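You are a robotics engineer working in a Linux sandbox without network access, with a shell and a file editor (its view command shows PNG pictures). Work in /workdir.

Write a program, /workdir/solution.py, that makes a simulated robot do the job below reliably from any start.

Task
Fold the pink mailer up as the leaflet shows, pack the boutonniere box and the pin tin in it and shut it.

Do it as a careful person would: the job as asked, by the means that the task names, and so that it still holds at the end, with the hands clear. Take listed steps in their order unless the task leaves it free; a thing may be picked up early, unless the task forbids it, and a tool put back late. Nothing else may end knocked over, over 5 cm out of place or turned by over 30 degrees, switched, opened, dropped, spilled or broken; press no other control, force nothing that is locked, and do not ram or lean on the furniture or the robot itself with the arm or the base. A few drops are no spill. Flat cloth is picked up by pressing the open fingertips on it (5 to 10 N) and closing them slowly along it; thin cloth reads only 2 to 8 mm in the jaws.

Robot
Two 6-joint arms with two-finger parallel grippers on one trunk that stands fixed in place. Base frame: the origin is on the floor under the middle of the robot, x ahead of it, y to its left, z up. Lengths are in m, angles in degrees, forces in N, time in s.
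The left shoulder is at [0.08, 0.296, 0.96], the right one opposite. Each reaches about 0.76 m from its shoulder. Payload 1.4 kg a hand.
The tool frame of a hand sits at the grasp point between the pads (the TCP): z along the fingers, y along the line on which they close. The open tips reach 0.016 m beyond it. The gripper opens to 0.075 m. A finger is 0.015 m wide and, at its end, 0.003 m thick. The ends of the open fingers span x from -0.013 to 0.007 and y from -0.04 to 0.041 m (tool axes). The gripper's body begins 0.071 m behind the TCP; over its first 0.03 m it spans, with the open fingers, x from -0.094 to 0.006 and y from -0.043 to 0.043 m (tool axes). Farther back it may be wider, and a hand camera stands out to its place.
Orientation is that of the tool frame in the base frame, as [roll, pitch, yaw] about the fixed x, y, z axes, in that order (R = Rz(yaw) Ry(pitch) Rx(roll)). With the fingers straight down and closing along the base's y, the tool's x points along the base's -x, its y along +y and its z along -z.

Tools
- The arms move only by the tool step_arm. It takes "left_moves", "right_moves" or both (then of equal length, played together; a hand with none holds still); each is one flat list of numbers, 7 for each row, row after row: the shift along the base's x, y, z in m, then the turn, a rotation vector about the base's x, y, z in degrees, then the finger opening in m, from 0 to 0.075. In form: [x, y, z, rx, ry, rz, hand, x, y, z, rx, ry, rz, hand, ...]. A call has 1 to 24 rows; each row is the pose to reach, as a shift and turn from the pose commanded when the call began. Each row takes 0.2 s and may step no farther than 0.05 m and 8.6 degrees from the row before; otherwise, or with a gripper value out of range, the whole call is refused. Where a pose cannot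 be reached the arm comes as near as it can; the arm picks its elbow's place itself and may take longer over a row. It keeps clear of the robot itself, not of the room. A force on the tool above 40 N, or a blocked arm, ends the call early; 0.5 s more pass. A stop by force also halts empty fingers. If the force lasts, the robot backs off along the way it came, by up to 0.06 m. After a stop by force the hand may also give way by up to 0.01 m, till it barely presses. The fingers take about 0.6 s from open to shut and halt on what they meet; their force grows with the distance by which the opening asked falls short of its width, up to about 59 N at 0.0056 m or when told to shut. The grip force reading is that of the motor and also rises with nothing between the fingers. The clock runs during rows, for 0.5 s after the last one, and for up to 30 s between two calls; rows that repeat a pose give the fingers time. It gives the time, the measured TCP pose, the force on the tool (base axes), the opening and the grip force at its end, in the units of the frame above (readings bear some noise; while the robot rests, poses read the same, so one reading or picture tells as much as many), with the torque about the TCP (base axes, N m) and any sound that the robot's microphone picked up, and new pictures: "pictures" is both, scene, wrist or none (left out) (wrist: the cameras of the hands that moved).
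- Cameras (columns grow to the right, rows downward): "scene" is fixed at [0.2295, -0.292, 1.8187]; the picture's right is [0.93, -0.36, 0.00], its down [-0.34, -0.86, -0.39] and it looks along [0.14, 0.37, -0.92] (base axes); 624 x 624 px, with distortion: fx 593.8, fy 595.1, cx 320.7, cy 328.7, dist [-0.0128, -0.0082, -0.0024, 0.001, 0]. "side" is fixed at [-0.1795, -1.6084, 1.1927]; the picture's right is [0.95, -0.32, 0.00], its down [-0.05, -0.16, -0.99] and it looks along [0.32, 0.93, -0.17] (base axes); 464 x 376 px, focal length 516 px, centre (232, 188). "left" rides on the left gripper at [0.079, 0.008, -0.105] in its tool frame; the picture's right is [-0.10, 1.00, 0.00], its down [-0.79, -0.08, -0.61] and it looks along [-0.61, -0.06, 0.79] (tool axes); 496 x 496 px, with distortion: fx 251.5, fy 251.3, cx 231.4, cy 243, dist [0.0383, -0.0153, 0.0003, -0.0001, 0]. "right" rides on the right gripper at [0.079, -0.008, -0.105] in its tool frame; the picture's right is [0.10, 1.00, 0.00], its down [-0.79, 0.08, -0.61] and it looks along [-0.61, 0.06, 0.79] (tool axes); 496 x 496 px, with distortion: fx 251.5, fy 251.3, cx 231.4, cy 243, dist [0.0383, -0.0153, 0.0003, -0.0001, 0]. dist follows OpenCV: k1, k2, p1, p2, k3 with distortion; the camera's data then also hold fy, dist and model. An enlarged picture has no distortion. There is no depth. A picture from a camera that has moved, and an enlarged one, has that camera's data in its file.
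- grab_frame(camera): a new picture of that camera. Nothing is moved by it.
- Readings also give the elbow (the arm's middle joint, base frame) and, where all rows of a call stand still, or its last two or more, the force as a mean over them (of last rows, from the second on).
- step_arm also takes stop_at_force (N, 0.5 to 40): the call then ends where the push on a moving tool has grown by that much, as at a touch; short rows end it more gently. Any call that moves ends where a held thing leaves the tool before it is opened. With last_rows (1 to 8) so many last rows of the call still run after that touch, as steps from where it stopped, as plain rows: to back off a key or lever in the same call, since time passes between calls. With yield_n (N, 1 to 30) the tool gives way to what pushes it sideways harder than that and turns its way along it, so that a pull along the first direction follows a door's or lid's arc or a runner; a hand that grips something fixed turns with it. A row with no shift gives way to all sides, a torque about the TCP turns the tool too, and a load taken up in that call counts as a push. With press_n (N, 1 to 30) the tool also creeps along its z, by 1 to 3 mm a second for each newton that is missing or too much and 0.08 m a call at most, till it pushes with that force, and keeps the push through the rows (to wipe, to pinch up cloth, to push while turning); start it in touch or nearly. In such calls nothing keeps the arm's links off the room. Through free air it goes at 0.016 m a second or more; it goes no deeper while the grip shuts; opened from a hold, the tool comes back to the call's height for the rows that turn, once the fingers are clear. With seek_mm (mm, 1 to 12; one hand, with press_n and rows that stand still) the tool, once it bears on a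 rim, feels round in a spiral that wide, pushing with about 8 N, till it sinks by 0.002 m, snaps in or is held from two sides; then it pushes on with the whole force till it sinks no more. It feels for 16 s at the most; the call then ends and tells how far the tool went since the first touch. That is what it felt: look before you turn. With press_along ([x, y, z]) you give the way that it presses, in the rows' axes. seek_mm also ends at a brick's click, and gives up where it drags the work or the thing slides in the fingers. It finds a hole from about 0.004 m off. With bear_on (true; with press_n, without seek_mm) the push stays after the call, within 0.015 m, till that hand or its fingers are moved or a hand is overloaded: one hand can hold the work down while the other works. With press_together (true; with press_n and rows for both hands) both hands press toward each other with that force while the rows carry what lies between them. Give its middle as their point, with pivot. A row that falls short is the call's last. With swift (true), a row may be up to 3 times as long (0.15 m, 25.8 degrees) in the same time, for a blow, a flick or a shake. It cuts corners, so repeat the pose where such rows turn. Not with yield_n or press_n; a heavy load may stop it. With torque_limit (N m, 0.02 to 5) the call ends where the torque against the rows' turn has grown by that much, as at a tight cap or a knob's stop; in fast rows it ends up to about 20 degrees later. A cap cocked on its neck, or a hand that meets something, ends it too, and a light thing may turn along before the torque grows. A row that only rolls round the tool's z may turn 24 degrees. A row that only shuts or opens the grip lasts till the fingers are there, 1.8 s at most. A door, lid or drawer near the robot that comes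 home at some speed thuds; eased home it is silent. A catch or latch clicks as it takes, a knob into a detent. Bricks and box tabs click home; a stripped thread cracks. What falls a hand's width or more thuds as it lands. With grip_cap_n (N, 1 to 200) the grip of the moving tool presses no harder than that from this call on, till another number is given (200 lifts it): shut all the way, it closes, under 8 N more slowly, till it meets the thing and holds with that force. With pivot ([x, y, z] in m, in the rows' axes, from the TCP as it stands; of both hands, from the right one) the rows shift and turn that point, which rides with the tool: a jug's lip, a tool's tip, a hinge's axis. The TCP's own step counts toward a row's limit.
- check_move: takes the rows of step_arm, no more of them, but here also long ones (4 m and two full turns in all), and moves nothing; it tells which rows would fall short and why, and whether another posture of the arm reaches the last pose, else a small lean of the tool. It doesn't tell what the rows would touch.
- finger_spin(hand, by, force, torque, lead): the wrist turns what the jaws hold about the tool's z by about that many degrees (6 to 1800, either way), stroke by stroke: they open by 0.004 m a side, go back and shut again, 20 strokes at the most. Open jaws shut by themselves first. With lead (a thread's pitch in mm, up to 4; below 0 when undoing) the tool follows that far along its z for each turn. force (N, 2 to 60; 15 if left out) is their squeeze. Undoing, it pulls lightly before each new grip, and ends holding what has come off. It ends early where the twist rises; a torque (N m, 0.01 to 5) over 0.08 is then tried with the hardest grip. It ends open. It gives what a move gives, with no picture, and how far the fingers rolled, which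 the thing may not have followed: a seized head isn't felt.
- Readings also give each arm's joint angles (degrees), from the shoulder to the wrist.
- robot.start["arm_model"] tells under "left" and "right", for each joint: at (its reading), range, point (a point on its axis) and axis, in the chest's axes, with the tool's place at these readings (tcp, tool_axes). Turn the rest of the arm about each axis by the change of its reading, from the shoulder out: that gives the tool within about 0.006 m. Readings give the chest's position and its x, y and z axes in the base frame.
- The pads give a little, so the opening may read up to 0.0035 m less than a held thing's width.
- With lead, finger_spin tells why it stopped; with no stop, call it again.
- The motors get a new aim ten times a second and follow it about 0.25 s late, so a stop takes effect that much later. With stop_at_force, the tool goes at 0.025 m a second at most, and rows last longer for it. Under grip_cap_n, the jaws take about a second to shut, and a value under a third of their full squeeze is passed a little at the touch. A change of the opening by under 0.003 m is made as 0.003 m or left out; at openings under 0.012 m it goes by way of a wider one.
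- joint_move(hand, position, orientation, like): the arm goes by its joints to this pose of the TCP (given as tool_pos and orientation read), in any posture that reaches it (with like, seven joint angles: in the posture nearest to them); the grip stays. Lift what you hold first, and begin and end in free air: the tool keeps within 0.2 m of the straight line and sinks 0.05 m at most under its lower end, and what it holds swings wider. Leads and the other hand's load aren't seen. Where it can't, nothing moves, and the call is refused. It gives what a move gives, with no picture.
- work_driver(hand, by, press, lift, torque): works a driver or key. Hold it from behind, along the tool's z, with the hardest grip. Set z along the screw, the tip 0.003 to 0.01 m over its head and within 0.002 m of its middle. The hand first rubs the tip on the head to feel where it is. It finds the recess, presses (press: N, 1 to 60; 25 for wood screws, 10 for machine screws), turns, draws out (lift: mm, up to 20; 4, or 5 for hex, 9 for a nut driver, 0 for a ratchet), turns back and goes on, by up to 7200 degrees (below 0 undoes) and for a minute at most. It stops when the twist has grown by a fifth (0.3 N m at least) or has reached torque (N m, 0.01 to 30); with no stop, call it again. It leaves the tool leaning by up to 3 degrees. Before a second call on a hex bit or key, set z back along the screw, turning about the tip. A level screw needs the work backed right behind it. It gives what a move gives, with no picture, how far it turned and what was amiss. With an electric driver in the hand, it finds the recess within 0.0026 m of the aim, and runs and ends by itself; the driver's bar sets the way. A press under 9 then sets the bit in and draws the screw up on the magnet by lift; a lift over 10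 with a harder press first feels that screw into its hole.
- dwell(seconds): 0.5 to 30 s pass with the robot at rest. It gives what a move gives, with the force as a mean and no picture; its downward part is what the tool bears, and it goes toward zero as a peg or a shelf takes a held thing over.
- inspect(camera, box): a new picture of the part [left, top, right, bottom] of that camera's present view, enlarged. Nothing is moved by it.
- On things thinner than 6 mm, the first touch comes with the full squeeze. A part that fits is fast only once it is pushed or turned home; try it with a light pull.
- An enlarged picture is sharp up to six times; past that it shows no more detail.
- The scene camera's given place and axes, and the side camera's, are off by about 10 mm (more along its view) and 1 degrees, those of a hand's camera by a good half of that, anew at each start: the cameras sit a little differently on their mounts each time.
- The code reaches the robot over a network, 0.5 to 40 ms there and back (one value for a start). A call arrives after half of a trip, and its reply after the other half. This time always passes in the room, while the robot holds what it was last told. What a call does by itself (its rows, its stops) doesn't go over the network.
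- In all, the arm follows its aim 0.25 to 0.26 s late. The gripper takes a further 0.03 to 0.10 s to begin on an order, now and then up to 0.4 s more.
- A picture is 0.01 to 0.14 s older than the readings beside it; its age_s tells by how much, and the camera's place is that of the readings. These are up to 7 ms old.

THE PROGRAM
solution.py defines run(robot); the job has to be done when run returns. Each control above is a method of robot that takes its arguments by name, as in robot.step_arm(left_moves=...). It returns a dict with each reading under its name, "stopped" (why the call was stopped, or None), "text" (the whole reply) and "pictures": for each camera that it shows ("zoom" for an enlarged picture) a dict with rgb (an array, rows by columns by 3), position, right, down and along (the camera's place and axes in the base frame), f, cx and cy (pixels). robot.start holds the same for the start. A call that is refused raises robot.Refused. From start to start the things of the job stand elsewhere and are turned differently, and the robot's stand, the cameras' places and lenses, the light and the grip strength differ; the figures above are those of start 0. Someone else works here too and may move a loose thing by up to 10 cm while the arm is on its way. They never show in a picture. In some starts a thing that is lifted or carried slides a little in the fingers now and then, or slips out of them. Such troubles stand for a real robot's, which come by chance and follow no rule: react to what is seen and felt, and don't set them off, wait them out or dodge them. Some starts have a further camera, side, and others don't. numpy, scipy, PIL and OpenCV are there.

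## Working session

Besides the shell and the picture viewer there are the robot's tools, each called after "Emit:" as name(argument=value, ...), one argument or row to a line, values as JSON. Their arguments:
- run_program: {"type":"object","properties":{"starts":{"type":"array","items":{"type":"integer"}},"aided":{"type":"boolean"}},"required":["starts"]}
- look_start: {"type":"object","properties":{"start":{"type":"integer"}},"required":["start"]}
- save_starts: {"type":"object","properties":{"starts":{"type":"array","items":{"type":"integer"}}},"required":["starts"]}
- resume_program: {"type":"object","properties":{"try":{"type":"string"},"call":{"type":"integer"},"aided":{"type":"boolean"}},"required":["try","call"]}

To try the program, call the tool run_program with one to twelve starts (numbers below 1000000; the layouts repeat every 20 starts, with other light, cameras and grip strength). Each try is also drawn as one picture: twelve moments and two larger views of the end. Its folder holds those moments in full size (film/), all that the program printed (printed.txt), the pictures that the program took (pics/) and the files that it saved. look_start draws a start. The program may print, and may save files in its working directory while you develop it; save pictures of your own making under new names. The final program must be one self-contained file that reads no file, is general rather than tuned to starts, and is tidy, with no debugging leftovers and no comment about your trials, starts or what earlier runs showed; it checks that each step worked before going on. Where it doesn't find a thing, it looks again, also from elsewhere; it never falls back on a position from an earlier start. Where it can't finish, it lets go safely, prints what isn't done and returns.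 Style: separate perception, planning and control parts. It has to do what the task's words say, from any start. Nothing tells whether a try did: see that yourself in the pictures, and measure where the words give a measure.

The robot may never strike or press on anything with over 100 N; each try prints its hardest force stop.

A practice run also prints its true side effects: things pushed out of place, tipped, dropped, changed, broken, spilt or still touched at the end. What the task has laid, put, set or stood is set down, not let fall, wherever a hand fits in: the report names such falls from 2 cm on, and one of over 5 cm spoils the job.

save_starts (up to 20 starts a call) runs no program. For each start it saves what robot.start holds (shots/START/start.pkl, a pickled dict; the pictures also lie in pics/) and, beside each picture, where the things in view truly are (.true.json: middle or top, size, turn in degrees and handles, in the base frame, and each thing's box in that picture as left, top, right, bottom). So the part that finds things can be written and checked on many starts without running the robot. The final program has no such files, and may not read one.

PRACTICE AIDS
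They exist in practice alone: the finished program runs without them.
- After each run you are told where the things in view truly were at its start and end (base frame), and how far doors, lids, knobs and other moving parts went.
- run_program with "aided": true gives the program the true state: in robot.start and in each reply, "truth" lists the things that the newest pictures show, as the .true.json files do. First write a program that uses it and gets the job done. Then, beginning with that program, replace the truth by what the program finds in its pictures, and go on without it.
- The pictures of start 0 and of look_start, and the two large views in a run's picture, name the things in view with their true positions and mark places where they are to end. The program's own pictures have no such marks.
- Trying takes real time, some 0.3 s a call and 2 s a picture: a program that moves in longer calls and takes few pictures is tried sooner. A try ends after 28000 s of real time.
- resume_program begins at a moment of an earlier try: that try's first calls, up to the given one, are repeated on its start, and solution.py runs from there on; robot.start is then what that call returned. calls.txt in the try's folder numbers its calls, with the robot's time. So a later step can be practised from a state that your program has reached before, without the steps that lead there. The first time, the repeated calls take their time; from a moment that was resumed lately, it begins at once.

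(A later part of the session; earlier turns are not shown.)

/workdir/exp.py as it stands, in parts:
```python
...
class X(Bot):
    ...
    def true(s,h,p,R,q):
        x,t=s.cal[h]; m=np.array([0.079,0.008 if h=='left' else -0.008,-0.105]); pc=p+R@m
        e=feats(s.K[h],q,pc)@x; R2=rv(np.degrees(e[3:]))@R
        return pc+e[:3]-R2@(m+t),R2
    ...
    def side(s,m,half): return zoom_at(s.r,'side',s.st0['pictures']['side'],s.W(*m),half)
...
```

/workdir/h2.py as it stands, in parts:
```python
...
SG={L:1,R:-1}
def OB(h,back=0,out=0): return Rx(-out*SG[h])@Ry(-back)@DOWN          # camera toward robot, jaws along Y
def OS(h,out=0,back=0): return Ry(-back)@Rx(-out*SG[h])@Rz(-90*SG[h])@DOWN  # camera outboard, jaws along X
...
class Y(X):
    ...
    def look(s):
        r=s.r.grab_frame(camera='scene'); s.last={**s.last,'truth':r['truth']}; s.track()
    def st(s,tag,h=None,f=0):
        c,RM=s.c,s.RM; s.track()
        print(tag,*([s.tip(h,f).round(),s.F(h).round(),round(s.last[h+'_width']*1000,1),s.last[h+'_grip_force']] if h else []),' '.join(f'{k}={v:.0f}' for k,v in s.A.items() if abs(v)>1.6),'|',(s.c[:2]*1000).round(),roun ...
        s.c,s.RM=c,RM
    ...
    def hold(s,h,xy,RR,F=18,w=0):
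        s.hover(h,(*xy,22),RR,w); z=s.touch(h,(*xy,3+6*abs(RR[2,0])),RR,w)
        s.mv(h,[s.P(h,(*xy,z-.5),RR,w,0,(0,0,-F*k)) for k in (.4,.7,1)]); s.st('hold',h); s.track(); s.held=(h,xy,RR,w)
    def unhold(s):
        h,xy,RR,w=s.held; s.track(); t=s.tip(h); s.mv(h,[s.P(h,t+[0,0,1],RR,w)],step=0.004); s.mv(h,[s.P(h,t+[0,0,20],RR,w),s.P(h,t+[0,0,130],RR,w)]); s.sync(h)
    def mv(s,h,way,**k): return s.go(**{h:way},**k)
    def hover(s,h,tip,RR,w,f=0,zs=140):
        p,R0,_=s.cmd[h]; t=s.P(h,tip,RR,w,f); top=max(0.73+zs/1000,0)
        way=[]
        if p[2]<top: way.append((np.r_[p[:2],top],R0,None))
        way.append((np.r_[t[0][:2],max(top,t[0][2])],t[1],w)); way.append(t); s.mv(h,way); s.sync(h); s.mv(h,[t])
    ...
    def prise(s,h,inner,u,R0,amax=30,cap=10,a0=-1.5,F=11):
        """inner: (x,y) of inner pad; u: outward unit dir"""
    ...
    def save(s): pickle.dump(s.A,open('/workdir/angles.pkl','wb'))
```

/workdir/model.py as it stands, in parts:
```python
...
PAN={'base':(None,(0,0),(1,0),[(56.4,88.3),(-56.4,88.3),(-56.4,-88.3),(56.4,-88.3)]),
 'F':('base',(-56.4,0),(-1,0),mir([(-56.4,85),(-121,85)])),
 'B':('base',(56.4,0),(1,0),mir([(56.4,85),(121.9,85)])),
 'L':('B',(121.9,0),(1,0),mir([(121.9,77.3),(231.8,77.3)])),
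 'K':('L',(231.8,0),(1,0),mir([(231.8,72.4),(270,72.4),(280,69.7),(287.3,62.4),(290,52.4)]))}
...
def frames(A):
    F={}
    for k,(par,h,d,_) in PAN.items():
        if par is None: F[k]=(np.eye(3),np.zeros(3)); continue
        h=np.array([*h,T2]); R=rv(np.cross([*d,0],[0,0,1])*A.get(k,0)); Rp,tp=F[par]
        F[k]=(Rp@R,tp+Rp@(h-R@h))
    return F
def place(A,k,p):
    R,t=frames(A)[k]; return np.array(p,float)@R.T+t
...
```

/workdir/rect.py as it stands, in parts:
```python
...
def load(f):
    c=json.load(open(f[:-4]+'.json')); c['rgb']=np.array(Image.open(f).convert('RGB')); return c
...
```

View /workdir/start0/pics/000_scene.png

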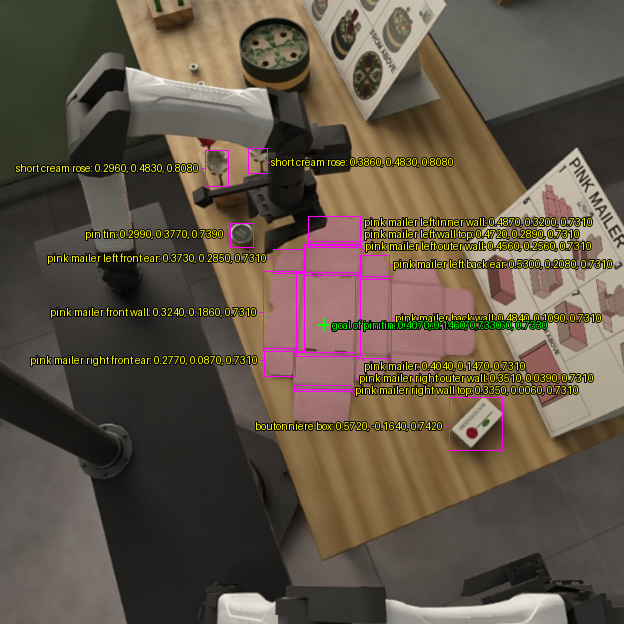

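```bash
cd /workdir; ls v | head -50; cat vis0.py tips.py; cat last.sh mont.py; cat shots/0/pics/000_scene.true.json | head -c 3500
```

```text
a.png
m0.png
m1.png
m2.png
rect.png
from lib import *
from scipy.ndimage import map_coordinates, gaussian_filter
HALF=[(290,0),(290,52.4),(287.3,62.4),(280,69.7),(270,72.4),(231.8,72.4),(231.8,77.3),(224.5,77.3),(204.5,132.8),(170.5,132.8),(146.5,115.8),(136.7,105.3),(129.6,94.7),(125.8,84.3),(124.5,77.3),(121.9,77.3),(121.9,85),(119.2,85),(117.3,112),(103,137),(63.3,137),(59.2,133),(59.2,88),(57.7,94),(57.7,153.3),(53.6,153.3),(53.6,160.3),(50.6,222.2),(40.7,222.2),(39,225),(21,225),(19.3,222.2),(0,222.2)]
front=[(-x,y) for x,y in HALF[::-1][1:16]]+[(-121,85),(-121,11),(-115.5,9.5),(-111.5,5.5),(-110,0)]
H=HALF+front
OUT=np.array(H+[(x,-y) for x,y in H[::-1][1:-1]])
SLOTS=[np.array([(18,79.2),(41.5,79.2),(41.5,84),(18,84)])*[a,b] for a in (1,-1) for b in (1,-1)]
def samples(step=4):
    P=[];N=[];ID=[]
    for k,poly in enumerate([OUT]+SLOTS):
        area=np.sum(poly[:,0]*np.roll(poly[:,1],-1)-poly[:,1]*np.roll(poly[:,0],-1))
        for i,(a,b) in enumerate(zip(poly,np.roll(poly,-1,0))):
            L=np.linalg.norm(b-a)
            if L<8: continue
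            n=np.array([b[1]-a[1],a[0]-b[0]])/L*np.sign(area)*(1 if k==0 else -1)
            for t in np.arange(2.5,L-2,step):
                p=a+(b-a)*t/L
                if k==0 and 56<abs(p[0])<61 and 85<abs(p[1])<139: continue
                P.append([*p,3]);N.append([*n,0]);ID.append(k*100+i)
    return np.array(P)/1000,np.array(N),np.array(ID)
SP,SN,SID=samples()
def pinkness(rgb):
    f=rgb.astype(np.float32); s=f.sum(-1)+30
    return np.minimum((f[...,0]-f[...,1])/s*1.0-0.035,(f[...,2]-f[...,1])/s+0.035)
def moved(c,x):
    d=dict(c); R=camR(c)@rv(np.degrees(x[3:])).T
    d['position']=np.array(c['position'])+x[:3]; d['right'],d['down'],d['along']=R; return d
def fitflat(c,c0,RM,ranges=(30,20,12,6,4,3,3),dbg=None):
    f=c['rgb'].astype(np.float32); G=gaussian_filter(f,(0.7,0.7,0))
    P=c0+SP@RM.T; N=SN@RM.T; x=np.zeros(6); Hh,Ww=f.shape[:2]
    pk=np.clip(gaussian_filter(pinkness(G),0.7)/0.03,-1,1)
    lum=G.sum(-1)/3
    for rg in ranges:
        cc=moved(c,x); dep=(P-cc['position'])@cc['along']; d=(P-cc['position'])/np.maximum(dep,1e-3)[:,None]
        uv=project(cc,P); T=np.c_[-N[:,1],N[:,0],0*N[:,0]]
        t=project(cc,P+T*1e-3)-uv; n=np.c_[t[:,1],-t[:,0]]; n/=np.linalg.norm(n,axis=1)[:,None]+1e-9
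        n*=np.sign(((project(cc,P+N*1e-3)-uv)*n).sum(1))[:,None]
        ok=(dep>0.03)&(np.linalg.norm(d,axis=1)<1.75)&(uv>4).all(1)&(uv[:,0]<Ww-5)&(uv[:,1]<Hh-5)
        s=np.arange(-rg-4,rg+4.1,0.5); S=uv[ok,None]+n[ok,None]*s[None,:,None]
        get=lambda I: map_coordinates(I,[S[...,1],S[...,0]],order=1,mode='nearest')
        pr=get(pk); L=get(lum); B=get(G[...,2])
        if rg>6: sc=(pr[:,:-16]+pr[:,4:-12]-pr[:,12:-4]-pr[:,16:])/4+0.2*(B[:,6:-10]-B[:,10:-6])/40
        else: sc=(B[:,7:-9]-B[:,9:-7])/(B[:,2:-14]+10)*3*(pr[:,2:-14]>0.3)
        ss=s[8:-8]; i=np.argmax(sc*(1-0.3*(ss/rg)**2),1); k=np.arange(len(i)); i1=np.clip(i,1,len(ss)-2)
        a,b_,cc_=sc[k,i1-1],sc[k,i1],sc[k,i1+1]; off=ss[i1]+0.5*np.clip((a-cc_)/(2*(a-2*b_+cc_)-1e-9),-1,1)
        good=(sc[k,i]>0.35)&(i==i1)
        if rg>6: good&=L[k,np.minimum(i+8+14,len(s)-1)]>0.45*L[k,i+2]
        tgt=(uv[ok]+n[ok]*off[:,None])[good]; nn=n[ok][good]; PP=P[ok][good]
        for it in range(4):
            fun=lambda x:((project(moved(c,x),PP)-tgt)*nn).sum(1)
            r=fun(x); Jm=np.array([(fun(x+np.eye(6)[j]*1e-5)-r)/1e-5 for j in range(6)]).T
            sig=max(0.4,rg/5/(1+it)); w=1/(1+(r/sig)**2)/sig**2; pri=np.diag(1/np.array([.01]*3+[.05]*3)**2)
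            A=Jm.T@(Jm*w[:,None])/8+pri; x=x-np.linalg.solve(A,Jm.T@(w*r)/8+pri@x)
    r=fun(x); inl=np.abs(r)<1
    if dbg is not None:
        im=cv2.resize(c['rgb'],None,fx=2,fy=2,interpolation=cv2.INTER_CUBIC)
        for p in project(moved(c,x),P[ok]): cv2.circle(im,(int(p[0]*2+1),int(p[1]*2+1)),1,(0,0,255),-1)
        for p in tgt[inl]: cv2.circle(im,(int(p[0]*2+1),int(p[1]*2+1)),1,(0,255,0),-1)
        dbg.append(im)
    return moved(c,x),int(inl.sum()),int(good.sum()),r[inl].std(),np.linalg.inv(A),(SID[ok][good][inl],r[inl]*dep[ok][good][inl]/c['f']*1000)
def exactM(start_no):
    import glob,json
    T={}
    for f in glob.glob(f'shots/{start_no%20}/pics/*.true.json'):
        for t in json.load(open(f))['things']: T[t['name'].replace('pink mailer ','')]=t
    G={'pink mailer':(0,0),'back wall':(89.2,0),'front wall':(-88.7,0),'lid':(176.8,0)}
    for n,s in (('left ',1),('right ',-1)):
        for k,v in {'back ear':(87.7,110),'front ear':(-87.7,110),'inner wall':(0,192),'outer wall':(0,121),'wall top':(0,156.9),'lid wing':(176.5,101)}.items(): G[n+k]=(v[0],v[1]*s)
    A=np.array([G[k] for k in T if k in G])/1000; B=np.array([T[k]['centre'][:2] for k in T if k in G])
    a=A-A.mean(0); b=B-B.mean(0); th=np.arctan2((a[:,0]*b[:,1]-a[:,1]*b[:,0]).sum(),(a*b).sum()); R=Rz(np.degrees(th))
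    return np.r_[B.mean(0)-R[:2,:2]@A.mean(0),0.73],R
if __name__=='__main__':
    import sys
    from PIL import Image
    for sn in (3,14):
        st,out=pickle.load(open(f'runs/011_start{sn}/cal.pkl','rb')); c0,RM=exactM(sn); dbg=[]; res=[]; RES={}
        for h,r in out:
            c=r['pictures'][h]; c2,n,m,sd,C,(ids,rr)=fitflat(c,c0,RM,dbg=dbg)
            res.append((h,{k:v for k,v in r.items() if k!='pictures'},{k:v for k,v in c.items() if k!='rgb'},{k:v for k,v in c2.items() if k!='rgb'},n,m,C))
            for i,x in zip(ids,rr): RES.setdefault(i,[]).append(x)
        print([f'{x[4]}/{x[5]}' for x in res])
        pickle.dump(res,open(f'fit{sn}.pkl','wb'))
        print({int(k):round(float(np.median(v)),2) for k,v in sorted(RES.items()) if abs(np.median(v))>0.25 and len(v)>20})
        Image.fromarray(np.vstack([np.hstack(dbg[0:40:20]),np.hstack(dbg[10:50:30])])).resize((1400,1400)).save('v/a.png')
from vis0 import *
def find_tip(rgb,uv,r=22):
    g=gaussian_filter(rgb.astype(np.float32).sum(-1),0.6); u,v=np.round(uv).astype(int)
    S=4; patch=cv2.resize(g[v-r:v+2*r,u-r:u+r],None,fx=S,fy=S,interpolation=cv2.INTER_CUBIC)
    lo=np.percentile(patch[-S*10:],15); hi=np.median(patch[:S*r])
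    if hi<1.5*lo: return None
    lab=cv2.connectedComponents((patch<(lo+hi)/2).astype(np.uint8))[1]
    k=np.bincount(lab[-1][lab[-1]>0]).argmax(); ys,xs=np.nonzero(lab==k); top=ys<ys.min()+2*S
    if ys.min()==0: return None
    return np.array([u-r+(xs[top].mean()+0.5)/S-0.5,v-r+ys.min()/S-0.5])
def ray(c,uv):
    K=np.array([[c['f'],0,c['cx']],[0,c.get('fy',c['f']),c['cy']],[0,0,1.]])
    xy=cv2.undistortPoints(np.array(uv,float).reshape(-1,1,2),K,np.array(c.get('dist',[0]*5),float)).reshape(-1,2)
    d=np.c_[xy,np.ones(len(xy))]@camR(c); return d/np.linalg.norm(d,axis=1)[:,None]
def tip_offset(c,p,R,w,T0=(0.006,0.0012,0.016)):
    T=np.array([[T0[0],s*(w/2+T0[1]),T0[2]] for s in (-1,1)]); P=p+T@R.T
    uv=[find_tip(c['rgb'],x) for x in project(c,P)]
    if any(x is None for x in uv): return None
    d=ray(c,uv); A=[np.eye(3)-np.outer(x,x) for x in d]
    t=np.linalg.lstsq(np.vstack(A),np.concatenate([a@(x-c['position']) for a,x in zip(A,P)]),rcond=None)[0]
    return R.T@t
if __name__=='__main__':
    O=[]
    for sn in range(20):
        st=pickle.load(open(f'shots/{sn}/start.pkl','rb'))
        for h in ('left','right'):
            t=tip_offset(st['pictures'][h],np.array(st[h+'_tool_pos']),rpy(st[h+'_orientation']),st[h+'_width'])
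            if t is not None: O.append(t*1000)
    O=np.array(O); print(len(O),np.median(O,0),O.mean(0),O.std(0))
    for sn in (3,14):
        st,out=pickle.load(open(f'runs/011_start{sn}/cal.pkl','rb'))
        for h in ('left','right'):
            O=[tip_offset(r['pictures'][h],np.array(r[h+'_tool_pos']),rpy(r[h+'_orientation']),r[h+'_width']) for hh,r in out if hh==h]
            O=np.array([o for o in O if o is not None])*1000; print(sn,h,len(O),np.median(O,0).round(2),O.std(0).round(2))
#!/bin/bash
# usage: last.sh cols size [glob]  -> montage of newest run's pictures
d=$(ls -d /workdir/runs/* | tail -1); cd $d/pics; python3 /workdir/mont.py /workdir/v/a.png $1 $2 $(ls ${3:-*}.png | grep -v ^000)
import sys
from PIL import Image, ImageDraw
out=sys.argv[1]; cols=int(sys.argv[2]); size=int(sys.argv[3]); fs=sys.argv[4:]
rows=(len(fs)+cols-1)//cols
W=Image.new('RGB',(size*cols,size*rows))
for i,f in enumerate(fs):
    im=Image.open(f).convert('RGB'); s=size/max(im.size); im=im.resize((int(im.size[0]*s),int(im.size[1]*s)),Image.LANCZOS)
    ImageDraw.Draw(im).text((3,3),f.split('/')[-1],fill=(255,255,0))
    W.paste(im,(size*(i%cols),size*(i//cols)))
W.save(out)
{"time_s": 0.0, "things": [{"name": "pink mailer", "centre": [0.404, 0.147, 0.731], "size": [0.176, 0.113, 0.003], "yaw": -116.0, "tilt": 0, "foot_top_z": [0.73, 0.733], "box": [296, 272, 360, 356]}, {"name": "boutonniere box", "centre": [0.572, -0.164, 0.742], "size": [0.09, 0.046, 0.024], "yaw": -158.0, "tilt": 0, "foot_top_z": [0.73, 0.754], "box": [449, 397, 502, 450]}, {"name": "pink mailer inside", "top": [0.407, 0.146, 0.733], "size": [0.132, 0.086], "yaw": -116.0}, {"name": "pin tin", "centre": [0.299, 0.377, 0.739], "size": [0.048, 0.048, 0.018], "yaw": 121.0, "tilt": 0, "foot_top_z": [0.73, 0.748], "box":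 [230, 223, 253, 247]}, {"name": "pink mailer front wall", "centre": [0.324, 0.186, 0.731], "moves": "turns", "axis": [0.44, 0.9, 0.0], "pivot": [0.353, 0.172, 0.731], "now": 0.0, "shut_open": [90.0, 0.0], "box": [263, 271, 304, 351]}, {"name": "pink mailer left front ear", "centre": [0.373, 0.285, 0.731], "handles": [[0.385, 0.3, 0.731]], "moves": "turns", "axis": [0.9, -0.44, 0.0], "pivot": [0.36, 0.263, 0.731], "now": -0.0, "shut_open": [90.0, 0.0], "box": [273, 249, 305, 273]}, {"name": "short cream rose", "centre": [0.296, 0.483, 0.808], "size": [0.046, 0.046, 0.14], "yaw": -90.0, "tilt": 1, "foot_top_z": [0.737, 0.879], "box": [205, 150, 228, 186]}, {"name": "pink mailer left outer wall", "centre": [0.456, 0.256, 0.731], "moves": "turns", "axis": [0.9, -0.44, 0.0], "pivot": [0.442, 0.227, 0.731], "now": -0.0, "shut_open": [90.0, 0.0], "box": [304, 244, 361, 275]}, {"name": "short cream rose", "centre": [0.386, 0.483, 0.808], "size": [0.046, 0.046, 0.14], "yaw": -90.0, "tilt": 1, "foot_top_z": [0.737, 0.879], "box": [248, 148, 267, 173]}, {"name": "pink mailer left wall top", "centre": [0.472, 0.289, 0.731], "moves": "turns", "axis": [0.9, -0.44, 0.0], "pivot": [0.47, 0.285, 0.731], "now": 0.0, "shut_open": [90.0, 0.0], "box": [308, 241, 360, 247]}, {"name": "pink mailer right front ear", "centre": [0.277, 0.087, 0.731], "handles": [[0.272, 0.067, 0.731]], "moves": "turns", "axis": [-0.9, 0.44, 0.0], "pivot": [0.286, 0.11, 0.731], "now": -0.0, "shut_open": [90.0, 0.0], "box": [264, 348, 295, 376]}, {"name": "pink mailer left inner wall", "centre": [0.487, 0.32, 0.731], "handles": [[0.498, 0.342, 0.731]], "moves": "turns", "axis": [0.9, -0.44, 0.0], "pivot": [0.473, 0.292, 0.731], "now": 0.0, "shut_open": [90.0, 0.0], "box": [308, 216, 360, 245]}, {"name": "pink mailer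 right outer wall", "centre": [0.351, 0.039, 0.731], "moves": "turns", "axis": [-0.9, 0.44, 0.0], "pivot": [0.365, 0.068, 0.731], "now": -0.0, "shut_open": [90.0, 0.0], "box": [293, 352, 355, 389]}, {"name": "pink mailer back wall", "centre": [0.484, 0.109, 0.731], "moves": "turns", "axis": [-0.44, -0.9, 0.0], "pivot": [0.454, 0.123, 0.731], "now": -0.0, "shut_open": [90.0, 0.0], "box": [355, 276, 391, 358]}, {"name": "pink mailer left back ear", "centre": [0.53, 0.208, 0.731], "handles": [[0.535, 0.227, 0.731]], "moves": "turns", "axis": [0.9, -0.44, 0.0], "pivot": [0.521, 0.185, 0.731], "now": 0.0, "shut_open": [90.0, 0.0], "box": [360, 255, 389, 279]}, {"name": "pink mailer right wall top", "centre": [0.335, 0.006, 0.731], "moves": "turns", "axis": [-0.9, 0.44, 0.0], "pivot": [0.337, 0.009, 0.731], "now": 0.0, "shut_open": [90.0, 0.0], "box": [294, 385, 351, 391]}]}
```

```bash
cd /workdir; cat gr.py top.py; python3 - <<'E'
import json,glob
T={}
for f in glob.glob('shots/3/pics/*.true.json'):
    for t in json.load(open(f))['things']: T[t['name']]=t
for k,v in T.items():
    if 'mailer ' not in k: print(k,v.get('centre'),v.get('size'),v.get('yaw'))
E
python3 mont.py v/a.png 2 620 shots/3/pics/000_scene.png shots/3/pics/000_side.png
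```

```text
from lib import *
from PIL import Image, ImageDraw
out=pickle.load(open('runs/004_start4/grip.pkl','rb'))
ims=[]
for i,(c,(p,R)) in enumerate(out):
    S=3 if i%2==0 else 6
    n=620/S
    z=(np.arange(620)/S+ (-(n-30) if i%2==0 else -(n-30)))/1000; a=(np.arange(620)/S-n/2+(-20 if i<2 else 0))/1000
    Z,A=np.meshgrid(z,a,indexing='ij')
    L=np.c_[A.ravel(),0*A.ravel(),Z.ravel()] if i<2 else np.c_[0*A.ravel(),A.ravel(),Z.ravel()]
    uv=project(c,p+L@R.T).astype(np.float32).reshape(620,620,2)
    im=cv2.remap(c['rgb'],uv[...,0],uv[...,1],cv2.INTER_CUBIC); im=(255*(im/255)**0.55).astype(np.uint8)
    im=Image.fromarray(im); d=ImageDraw.Draw(im)
    for k in range(-200,200,10 if i%2 else 20):
        x=(k/1000-a[0])*1000*S; y=(k/1000-z[0])*1000*S
        d.line([x,0,x,620],fill=(0,255,255) if k else (255,0,0)); d.line([0,y,620,y],fill=(0,255,255) if k else (255,0,0)); d.text((x+1,0),str(k),fill=(255,255,0)); d.text((0,y),str(k),fill=(255,255,0))
    ims.append(im)
W=Image.new('RGB',(1860,1240))
for i,im in enumerate(ims): W.paste(im,(620*(i//2),620*(i%2)))
W.save('v/a.png')
from vis0 import *
import json
from PIL import Image
ims=[]
for sn in range(20):
    st=pickle.load(open(f'shots/{sn}/start.pkl','rb')); c=st['pictures']['scene']
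    xs=np.arange(0.95,0.0,-0.0025); ys=np.arange(0.65,-0.5,-0.0025)
    P=np.stack(np.broadcast_arrays(xs[:,None],ys[None],0.73),-1)
    uv=project(c,P.reshape(-1,3)).reshape(*P.shape[:2],2).astype(np.float32)
    im=cv2.remap(c['rgb'],uv[...,0],uv[...,1],cv2.INTER_LINEAR)
    for x in np.arange(0.1,0.95,0.1):
        r=int((0.95-x)/0.0025); im[r,::4]=(0,255,255)
        cv2.putText(im,f'{x:.1f}',(0,r),0,0.35,(255,255,0))
    for y in np.arange(-0.4,0.65,0.2): im[::4,int((0.65-y)/0.0025)]=(0,255,255) if abs(y)>0.01 else (255,0,0)
    cm,RM=exactM(sn); cv2.putText(im,f'{sn}: {cm[0]:.3f} {cm[1]:.3f} {np.degrees(np.arctan2(RM[1,0],RM[0,0])):.0f}',(30,12),0,0.5,(255,255,255))
    ims.append(im)
Image.fromarray(np.vstack([np.hstack(ims[i:i+4]) for i in range(0,20,4)])).save('v/a.png')
pink mailer [0.357, -0.023, 0.731] [0.176, 0.113, 0.003] -95.0
boutonniere box [0.467, -0.245, 0.742] [0.09, 0.046, 0.024] 132.0
pin tin [0.489, 0.353, 0.739] [0.048, 0.048, 0.018] 49.0
short cream rose [0.246, 0.383, 0.808] [0.046, 0.046, 0.14] -90.0
short red rose [0.336, 0.459, 0.808] [0.046, 0.046, 0.14] -90.0
```

View /workdir/v/a.png

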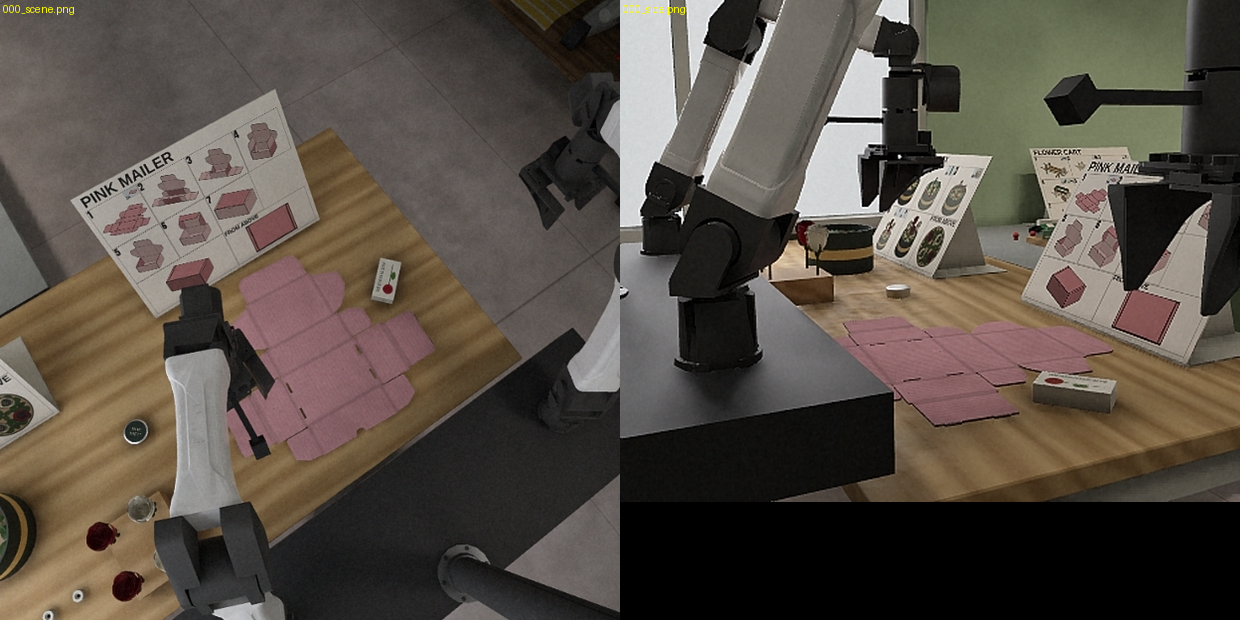

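```bash
cd /workdir; cat >> h2.py <<'E'
from matplotlib_free import *
E
sed -i '$d' h2.py
cat >> h2.py <<'E'
def cloud(w):
    """gripper surface points, mm, tool axes, origin at the tip centre"""
    P=[]
    for d in np.r_[0:30:3,30:106:5]:
        fl=np.interp(d,[0,40,58],[6,46,94]); th=np.interp(d,[0,28,70],[2,7,25])
        for x in np.linspace(-fl,6,max(3,int(fl/8))):
            for s in (1,-1): P+=[(x,s*w/2,-d),(x,s*(w/2+th),-d)]
    for d in (80,92,105): P+=[(x,y,-d) for x in np.linspace(-94,6,8) for y in np.linspace(-41,41,7)]
    for d in range(110,260,15): P+=[(-44+32*np.cos(a),32*np.sin(a),-d) for a in np.arange(0,6.2,.6)]
    P+=[(x,0,-145) for x in range(0,70,10)]+[(x,y,-d) for x in (65,85,105) for y in (-20,0,20) for d in (118,135,152)]
    return np.array(P,float)
def inpoly(poly,p):
    a=np.array(poly); b=np.roll(a,-1,0); x,y=p[:,:1],p[:,1:2]
    return (((a[:,1]>y)!=(b[:,1]>y))&(x<a[:,0]+(y-a[:,1])*(b[:,0]-a[:,0])/(b[:,1]-a[:,1]+1e-12))).sum(1)%2==1
def behind(A,k,uv,RR,w=0,f=0,ks=None,side=-1):
    """tip position at which the gripper just touches panels ks from the underside (side=-1), tip over uv of panel k"""
    Fr=frames(A); C=(cloud(w*1000)-[0,f*w*500,0])@RR.T; tip=place(A,k,[*uv,1.5]); n=Fr[k][0][:,2]*side; best=0
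    for kk in ks or [k]:
        Rk,t=Fr[kk]; loc=(C+tip-t)@Rk; m=inpoly(PAN[kk][3],loc[:,:2])
        if f: m&=(cloud(w*1000)[:,1]*f>0)
        if m.any(): best=max(best,(1.5-side*(loc[m,2]-1.5)).max())
    return tip+n*best
E
cat > solution.py <<'E'
import sys,os; sys.path.insert(0,'/workdir')
from h2 import *
def run(robot):
    b=Y(robot)
    b.mv(L,[(b.cmd[L][0]+[0,0.1,0],None,None)]); b.look()
    b.prise(L,(187,63),(0,1),OB(L,25),amax=36,cap=12,a0=-2,F=20)
    RR=OB(L,5,50); w=.075
    b.hover(L,(187,150,25),RR,w,1); b.look()
    b.hold(R,(-5,-20),OS(R,10,10))
    T=lambda p,w=w,f=1: b.P(L,p,RR,w,f)
    b.mv(L,[T((187,143,3.5))],step=0.005); b.mv(L,[T((187,115,3.5))],step=0.004,pictures='both'); b.st('under',L,1)
    arc=lambda a,r,y:(56.4+r*np.cos(np.radians(a)),y,r*np.sin(np.radians(a)))
    b.mv(L,[T(arc(a,125,112)) for a in (5,10,15,20)],step=0.01,pictures='both'); b.st('20',L,1)
    b.mv(L,[T(arc(a,125,108)) for a in (30,40,45)],step=0.01,pictures='both'); b.st('45',L,1); b.side((100,0,50),80)
    b.mv(L,[T(arc(25,125,115)),T(arc(25,125,200))],step=0.02,pictures='both'); b.st('out',L,1)
    b.save()
E
sed -i 's/def OB(h,back=0,out=0)/def OB(h,back=0,out=0)/' h2.py; python3 -c "
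from h2 import *
print(OB(L,5,50)[:,1], OB(R,5,50)[:,1])"
```

```text
[ 0.          0.64278761 -0.76604444] [0.         0.64278761 0.76604444]
```

Emit:
run_program(
  starts=[3],
  aided=true,
)

```text
start 3: the program ran to its end; ended at 42 s after 34 calls; force stops 0; side effects: mailer is still touched; picture: runs/025_start3/film.png
truly, at the start (base frame, m): pink mailer middle [0.357, -0.023, 0.731], turned -95.0 degrees; boutonniere box middle [0.467, -0.245, 0.742], turned 132.0 degrees; pink mailer inside top [0.361, -0.023, 0.733], turned -95.0 degrees; pin tin middle [0.489, 0.353, 0.739], turned 49.0 degrees; pink mailer left wall top middle [0.371, 0.134, 0.731], turned to 0.0 degrees (shut 90.0, open 0.0); pink mailer left inner wall middle [0.374, 0.169, 0.731], turned to 0.0 degrees (shut 90.0, open 0.0); pink mailer left outer wall middle [0.368, 0.098, 0.731], turned to -0.0 degrees (shut 90.0, open 0.0); pink mailer left front ear middle [0.279, 0.095, 0.731], turned to -0.0 degrees (shut 90.0, open 0.0); pink mailer left back ear middle [0.454, 0.079, 0.731], turned to 0.0 degrees (shut 90.0, open 0.0); short cream rose middle [0.336, 0.383, 0.808], turned -90.0 degrees; short cream rose middle [0.246, 0.383, 0.808], turned -90.0 degrees; pink mailer front wall middle [0.269, -0.015, 0.731], turned to 0.0 degrees (shut 90.0, open 0.0); pink mailer left lid wing middle [0.542, 0.062, 0.731], turned to 0.0 degrees (shut 90.0, open 0.0); pink mailer back wall middle [0.446, -0.031, 0.731], turned to -0.0 degrees (shut 90.0, open 0.0); short red rose middle [0.336, 0.459, 0.808], turned -90.0 degrees; pink mailer lid middle [0.533, -0.038, 0.731], turned to -0.0 degrees (shut 90.0, open 0.0)
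truly, at the end (base frame, m): pink mailer middle [0.357, -0.023, 0.731], turned -95.0 degrees; boutonniere box middle [0.467, -0.245, 0.742], turned 132.0 degrees; pink mailer inside top [0.361, -0.023, 0.733], turned -95.0 degrees; pin tin middle [0.489, 0.353, 0.739], turned 49.0 degrees; pink mailer front wall middle [0.269, -0.014, 0.732], turned to 0.0 degrees (shut 90.0, open 0.0); pink mailer right outer wall middle [0.345, -0.143, 0.731], turned to 0.0 degrees (shut 90.0, open 0.0); pink mailer back wall middle [0.446, -0.031, 0.732], turned to 1.1 degrees (shut 90.0, open 0.0); pink mailer left lid wing middle [0.542, 0.06, 0.742], turned to 19.5 degrees (shut 90.0, open 0.0); pink mailer right front ear middle [0.259, -0.124, 0.732], turned to 0.0 degrees (shut 90.0, open 0.0); pink mailer right back ear middle [0.434, -0.14, 0.732], turned to 0.0 degrees (shut 90.0, open 0.0); pink mailer right wall top middle [0.342, -0.179, 0.732], turned to -0.0 degrees (shut 90.0, open 0.0); pink mailer left outer wall middle [0.368, 0.098, 0.732], turned to 0.0 degrees (shut 90.0, open 0.0); pink mailer left back ear middle [0.454, 0.079, 0.732], turned to 0.2 degrees (shut 90.0, open 0.0); pink mailer left front ear middle [0.28, 0.095, 0.732], turned to 0.1 degrees (shut 90.0, open 0.0); pink mailer right inner wall middle [0.339, -0.214, 0.732], turned to -0.0 degrees (shut 90.0, open 0.0); pink mailer left wall top middle [0.372, 0.134, 0.732], turned to -0.0 degrees (shut 90.0, open 0.0)
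truly, parts that move: pink mailer left wall top turns from 90 (shut) to 0 (open) degrees: 0 at the start, 0 to 0 on the way, -0 at the end; pink mailer left inner wall turns from 90 (shut) to 0 (open) degrees: 0 at the start, 0 to 0 on the way, -0 at the end; pink mailer left outer wall turns from 90 (shut) to 0 (open) degrees: -0 at the start, -0 to -0 on the way, 0 at the end; pink mailer left front ear turns from 90 (shut) to 0 (open) degrees: -0 at the start, -0 to 0.1 on the way, 0.1 at the end; pink mailer left back ear turns from 90 (shut) to 0 (open) degrees: 0 at the start, 0 to 0.2 on the way, 0.2 at the end; pink mailer front wall turns from 90 (shut) to 0 (open) degrees: 0 at the start, 0 to 0 on the way, 0 at the end; pink mailer left lid wing turns from 90 (shut) to 0 (open) degrees: 0 at the start, 0 to 30.5 on the way, 19.5 at the end; pink mailer back wall turns from 90 (shut) to 0 (open) degrees: -0 at the start, -0 to 7.5 on the way, 1.1 at the end
close [184.  64.   2.] [-5.  2. 22.] 70.8 7.4  | [358. -22.] -4.9
IK left [187.  63.  -7.] 0.004 [ 37.  94.   3.  72. 125.  22.]
IK left [187.  63.  -7.] 0.012 [ 38.  80.  32.  58. 128.  22.]
IK left [187.  63.  -7.] 0.019 [ 39.  80.  32.  60. 131.  23.]
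NOTE left hand out of reach, approached as far as the arm can: row 10 (row 10: the arm can't take that pose from this posture; short by 0.003 m and 3.0 degrees)
rot [190.  75.   6.] [-2. -1.  8.] 45.0 0.1 lW=14 | [357. -22.] -5.0
IK left [187.  63.  -7.] 0.023 [ 39.  85.  22.  66. 131.  23.]
NOTE left hand out of reach, approached as far as the arm can: row 1 (row 1: the arm can't take that pose from this posture; short by 0.008 m and 6.0 degrees)
rel lW=14 | [357. -22.] -5.4
hold [ -5. -21.   3.] [-1. -0. 18.] 0.0 41.6 lW=14 | [357. -23.] -5.4
under [187. 118.   3.] [4. 2. 1.] 75.0 0.0 lW=14 | [357. -23.] -5.4
20 [175. 116.  39.] [ 6.  1. -2.] 75.0 0.0 lW=30 B=8 L=3 | [357. -23.] -5.4
45 [147. 113.  86.] [ 1.  0. -1.] 75.0 0.1 lW=20 | [357. -23.] -5.4
out [171. 203.  52.] [-3. -1.  1.] 75.0 0.1 lW=20 | [357. -23.] -5.4
```

```bash
cd /workdir; ./last.sh 4 400; ls runs/025_start3/pics
```

```text
000_left.json
000_left.png
000_right.json
000_right.png
000_scene.json
000_scene.png
000_side.json
000_side.png
002_scene.json
002_scene.png
024_scene.json
024_scene.png
036_left.json
036_left.png
036_scene.json
036_scene.png
037_left.json
037_left.png
037_scene.json
037_scene.png
038_left.json
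038_left.png
038_scene.json
038_scene.png
039_zoom.json
039_zoom.png
040_left.json
040_left.png
040_scene.json
040_scene.png
```

View /workdir/v/a.png

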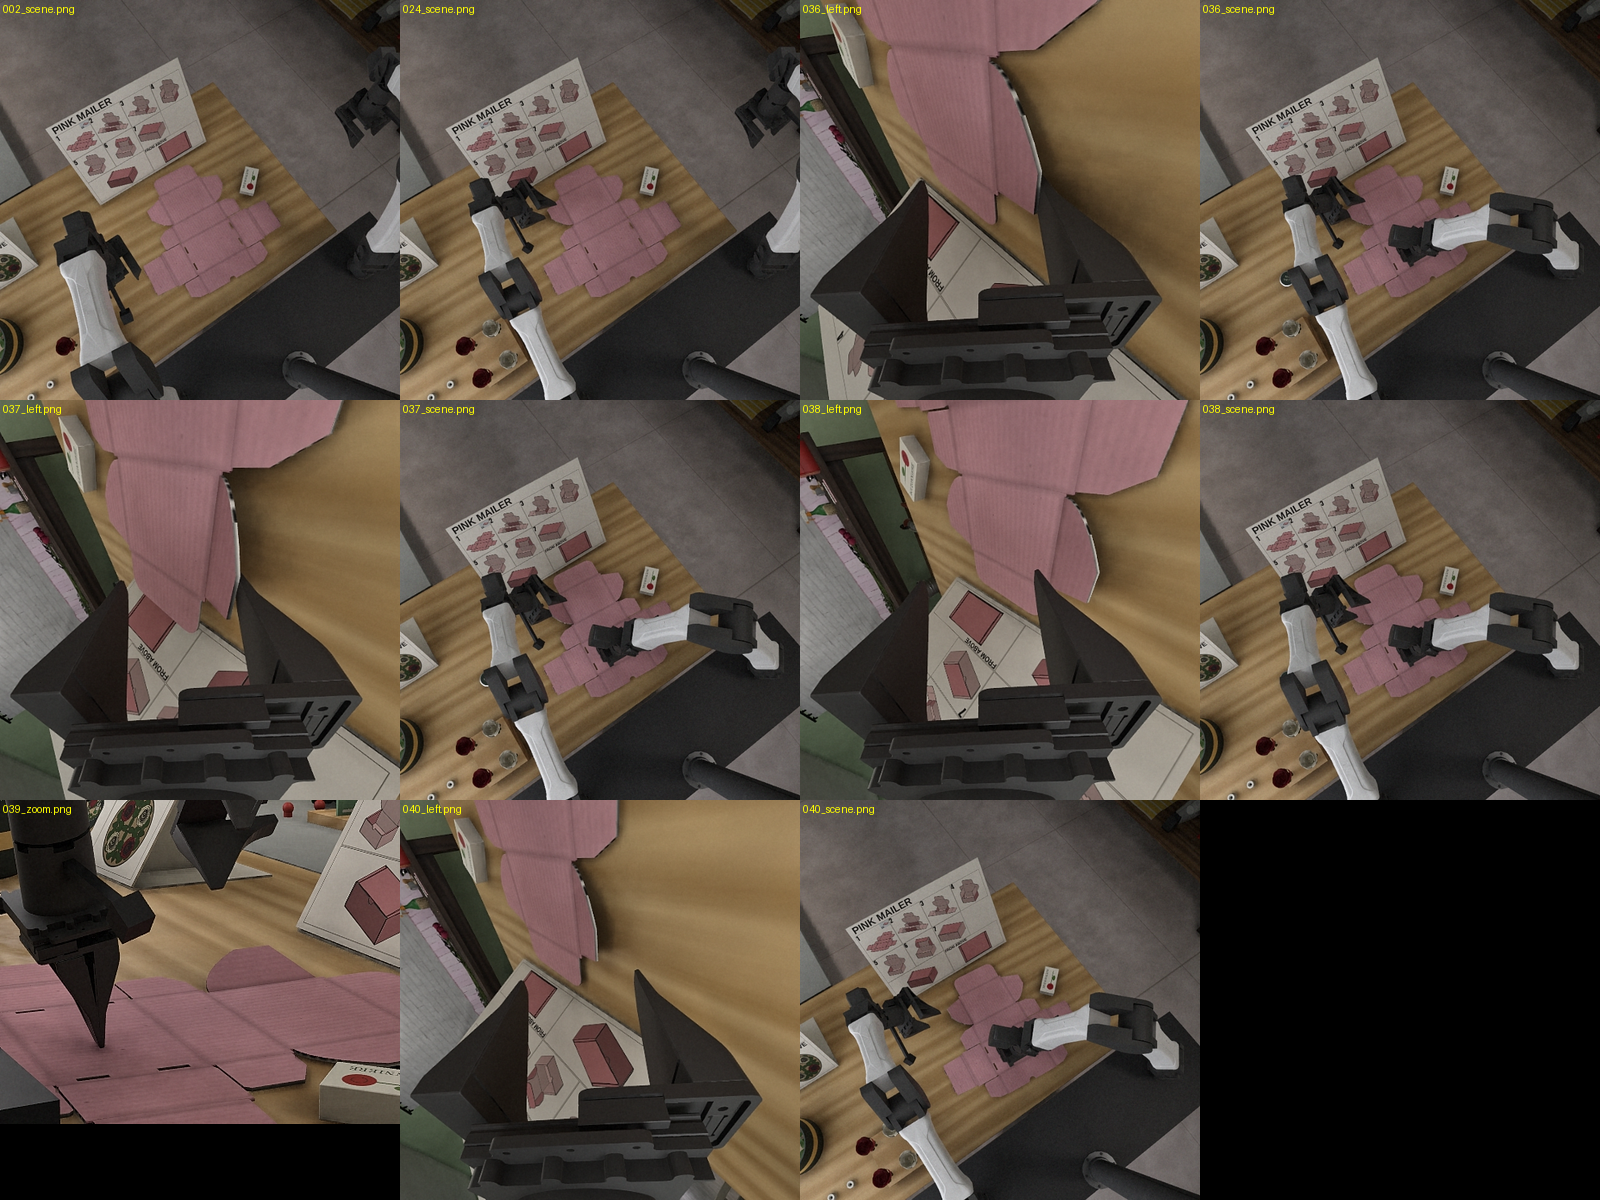

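```bash
cd /workdir; grep -n "" runs/025_start3/calls.txt | cut -c1-110 | sed -n 20,40p
cat > solution.py <<'E'
import sys,os; sys.path.insert(0,'/workdir')
from h2 import *
def run(robot):
    b=Y(robot)
    b.mv(L,[(b.cmd[L][0]+[0,0.1,0],None,None)]); b.look()
    b.prise(L,(180,63),(0,1),OB(L,25),amax=30,cap=12,a0=-2,F=20)
    RR=OB(L,5,52); w=0
    b.hover(L,(180,150,25),RR,w); b.look()
    b.hold(R,(-20,-30),OS(R,10,15))
    T=lambda p: b.P(L,p,RR,w)
    b.mv(L,[T((180,143,4.5))],step=0.005); b.mv(L,[T((175,105,4.5)),T((155,85,6))],step=0.006); b.st('under',L)
    arc=lambda a,r=92,y=68:(56.4+r*np.cos(np.radians(a))+7*np.sin(np.radians(a)),y,r*np.sin(np.radians(a)))
    b.mv(L,[T(arc(8,95,78)),T(arc(15))],step=0.01,pictures='wrist'); b.st('15',L)
    for A in ((25,35,45),(55,65,75,85)):
        b.mv(L,[T(arc(a)) for a in A],step=0.015,pictures='wrist'); b.st(A[-1],L)
    b.side((30,0,80),90)
    b.mv(L,[T(arc(a)) for a in (70,55,40)],step=0.015,pictures='wrist'); b.st('back',L)
    b.unhold(); b.look(); b.hold(R,(0,-143),OB(R,15,25))
    for A in ((55,70,85,100),(110,120,130),(135,140,145,150),(155,160)):
        b.mv(L,[T(arc(a,85,60)) for a in A],step=0.015,pictures='wrist'); b.st(A[-1],L)
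    b.side((0,0,50),90); b.last=robot.dwell(seconds=6)
    b.mv(L,[T(arc(a,85,60)) for a in range(150,60,-10)],step=0.015,pictures='wrist'); b.st('rest',L); b.side((0,0,80),90)
    b.save()
E
```

```text
20:20 22.9 s grab_frame
21:21 26.6 s step_arm
22:22 27.4 s step_arm
23:23 28.3 s step_arm
24:24 29.0 s step_arm
25:25 29.7 s step_arm
26:26 30.4 s step_arm
27:27 31.2 s step_arm
28:28 32.3 s step_arm
29:29 33.8 s step_arm
30:30 35.9 s step_arm
31:31 38.1 s step_arm
32:32 40.3 s step_arm
33:33 40.3 s inspect
34:34 42.5 s step_arm
```

Emit:
run_program(
  starts=[3],
  aided=true,
)

```text
start 3: the program ran to its end; ended at 69 s after 50 calls; force stops 0; side effects: mailer right side is still touched; picture: runs/026_start3/film.png
truly, at the start (base frame, m): pink mailer middle [0.357, -0.023, 0.731], turned -95.0 degrees; boutonniere box middle [0.467, -0.245, 0.742], turned 132.0 degrees; pink mailer inside top [0.361, -0.023, 0.733], turned -95.0 degrees; pin tin middle [0.489, 0.353, 0.739], turned 49.0 degrees; pink mailer left wall top middle [0.371, 0.134, 0.731], turned to 0.0 degrees (shut 90.0, open 0.0); pink mailer left inner wall middle [0.374, 0.169, 0.731], turned to 0.0 degrees (shut 90.0, open 0.0); pink mailer left outer wall middle [0.368, 0.098, 0.731], turned to -0.0 degrees (shut 90.0, open 0.0); pink mailer left front ear middle [0.279, 0.095, 0.731], turned to -0.0 degrees (shut 90.0, open 0.0); pink mailer left back ear middle [0.454, 0.079, 0.731], turned to 0.0 degrees (shut 90.0, open 0.0); short cream rose middle [0.336, 0.383, 0.808], turned -90.0 degrees; short cream rose middle [0.246, 0.383, 0.808], turned -90.0 degrees; pink mailer front wall middle [0.269, -0.015, 0.731], turned to 0.0 degrees (shut 90.0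, open 0.0); pink mailer left lid wing middle [0.542, 0.062, 0.731], turned to 0.0 degrees (shut 90.0, open 0.0); pink mailer back wall middle [0.446, -0.031, 0.731], turned to -0.0 degrees (shut 90.0, open 0.0); short red rose middle [0.336, 0.459, 0.808], turned -90.0 degrees; pink mailer lid middle [0.533, -0.038, 0.731], turned to -0.0 degrees (shut 90.0, open 0.0)
truly, at the end (base frame, m): pink mailer middle [0.365, -0.03, 0.731], turned -101.0 degrees; boutonniere box middle [0.467, -0.245, 0.742], turned 132.0 degrees; pink mailer inside top [0.369, -0.031, 0.733], turned -101.0 degrees; pin tin middle [0.489, 0.353, 0.739], turned 49.0 degrees; pink mailer right wall top middle [0.336, -0.184, 0.731], turned to 0.5 degrees (shut 90.0, open 0.0); pink mailer right outer wall middle [0.342, -0.149, 0.731], turned to -0.1 degrees (shut 90.0, open 0.0); pink mailer right inner wall middle [0.329, -0.219, 0.732], turned to 0.0 degrees (shut 90.0, open 0.0); pink mailer left back ear middle [0.471, 0.062, 0.739], turned to 0.2 degrees (shut 90.0, open 0.0); pink mailer right front ear middle [0.258, -0.121, 0.732], turned to 0.0 degrees (shut 90.0, open 0.0); pink mailer left lid wing middle [0.551, 0.034, 0.771], turned to 29.2 degrees (shut 90.0, open 0.0); pink mailer right back ear middle [0.43, -0.154, 0.739], turned to 0.0 degrees (shut 90.0, open 0.0); pink mailer back wall middle [0.452, -0.047, 0.739], turned to 14.2 degrees (shut 90.0, open 0.0); pink mailer lid middle [0.535, -0.063, 0.76], turned to -0.9 degrees (shut 90.0, open 0.0); pink mailer left outer wall middle [0.388, 0.089, 0.732], turned to 0.0 degrees (shut 90.0, open 0.0); pink mailer left wall top middle [0.395, 0.124, 0.732], turned to -0.0 degrees (shut 90.0, open 0.0); pink mailer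 front wall middle [0.278, -0.013, 0.732], turned to 0.1 degrees (shut 90.0, open 0.0)
truly, parts that move: pink mailer left wall top turns from 90 (shut) to 0 (open) degrees: 0 at the start, 0 to 0 on the way, -0 at the end; pink mailer left inner wall turns from 90 (shut) to 0 (open) degrees: 0 at the start, 0 to 0 on the way, -0 at the end; pink mailer left outer wall turns from 90 (shut) to 0 (open) degrees: -0 at the start, -0 to 0.1 on the way, 0 at the end; pink mailer left front ear turns from 90 (shut) to 0 (open) degrees: -0 at the start, -0 to -0 on the way, 0 at the end; pink mailer left back ear turns from 90 (shut) to 0 (open) degrees: 0 at the start, 0 to 0.2 on the way, 0.2 at the end; pink mailer front wall turns from 90 (shut) to 0 (open) degrees: 0 at the start, 0 to 0.1 on the way, 0.1 at the end; pink mailer left lid wing turns from 90 (shut) to 0 (open) degrees: 0 at the start, 0 to 47.8 on the way, 29.2 at the end; pink mailer back wall turns from 90 (shut) to 0 (open) degrees: -0 at the start, -0.1 to 30.7 on the way, 14.2 at the end
close [177.  68.   3.] [-5.  2. 20.] 65.7 8.6  | [358. -22.] -5.1
rot [182.  73.   8.] [-3.  1. 11.] 44.7 0.0 lW=7 | [360. -23.] -5.0
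rel lW=7 | [360. -24.] -5.3
hold [-22. -32.   4.] [-3.  0. 21.] 0.0 41.5 lW=7 | [360. -24.] -5.3
under [160. 107.   3.] [6. 9. 3.] 0.0 38.4 lW=25 | [363. -27.] -8.4
15 [137.  93.  17.] [ 5.  4. -4.] 0.0 38.0 lW=43 B=3 | [365. -30.] -10.6
45 [118.  92.  53.] [ 6.  3. -4.] 0.0 38.3 lW=48 B=31 | [365. -30.] -10.6
85 [57. 81. 88.] [ 3.  1. -1.] 0.0 38.2 lW=29 B=13 | [365. -30.] -11.0
back [119.  86.  62.] [-3. -1.  1.] 0.0 38.0 lW=29 B=13 | [365. -30.] -10.9
hold [  -0. -146.    4.] [-1.  1. 13.] 0.0 40.9 lW=29 B=14 | [365. -30.] -10.9
100 [48. 60. 83.] [ 2.  0. -1.] 0.0 38.5 lW=29 B=14 | [365. -30.] -10.9
130 [ 7. 59. 66.] [ 2. -1. -1.] 0.0 38.0 lW=29 B=14 | [365. -30.] -10.9
150 [-13.  60.  44.] [-1.  1.  1.] 0.0 38.3 lW=29 B=14 | [365. -30.] -10.9
160 [-20.  59.  31.] [-0.  1.  1.] 0.0 38.3 lW=29 B=14 | [365. -30.] -10.9
rest [93. 61. 80.] [-4. -0.  1.] 0.0 38.7 lW=29 B=14 | [365. -30.] -10.9
```

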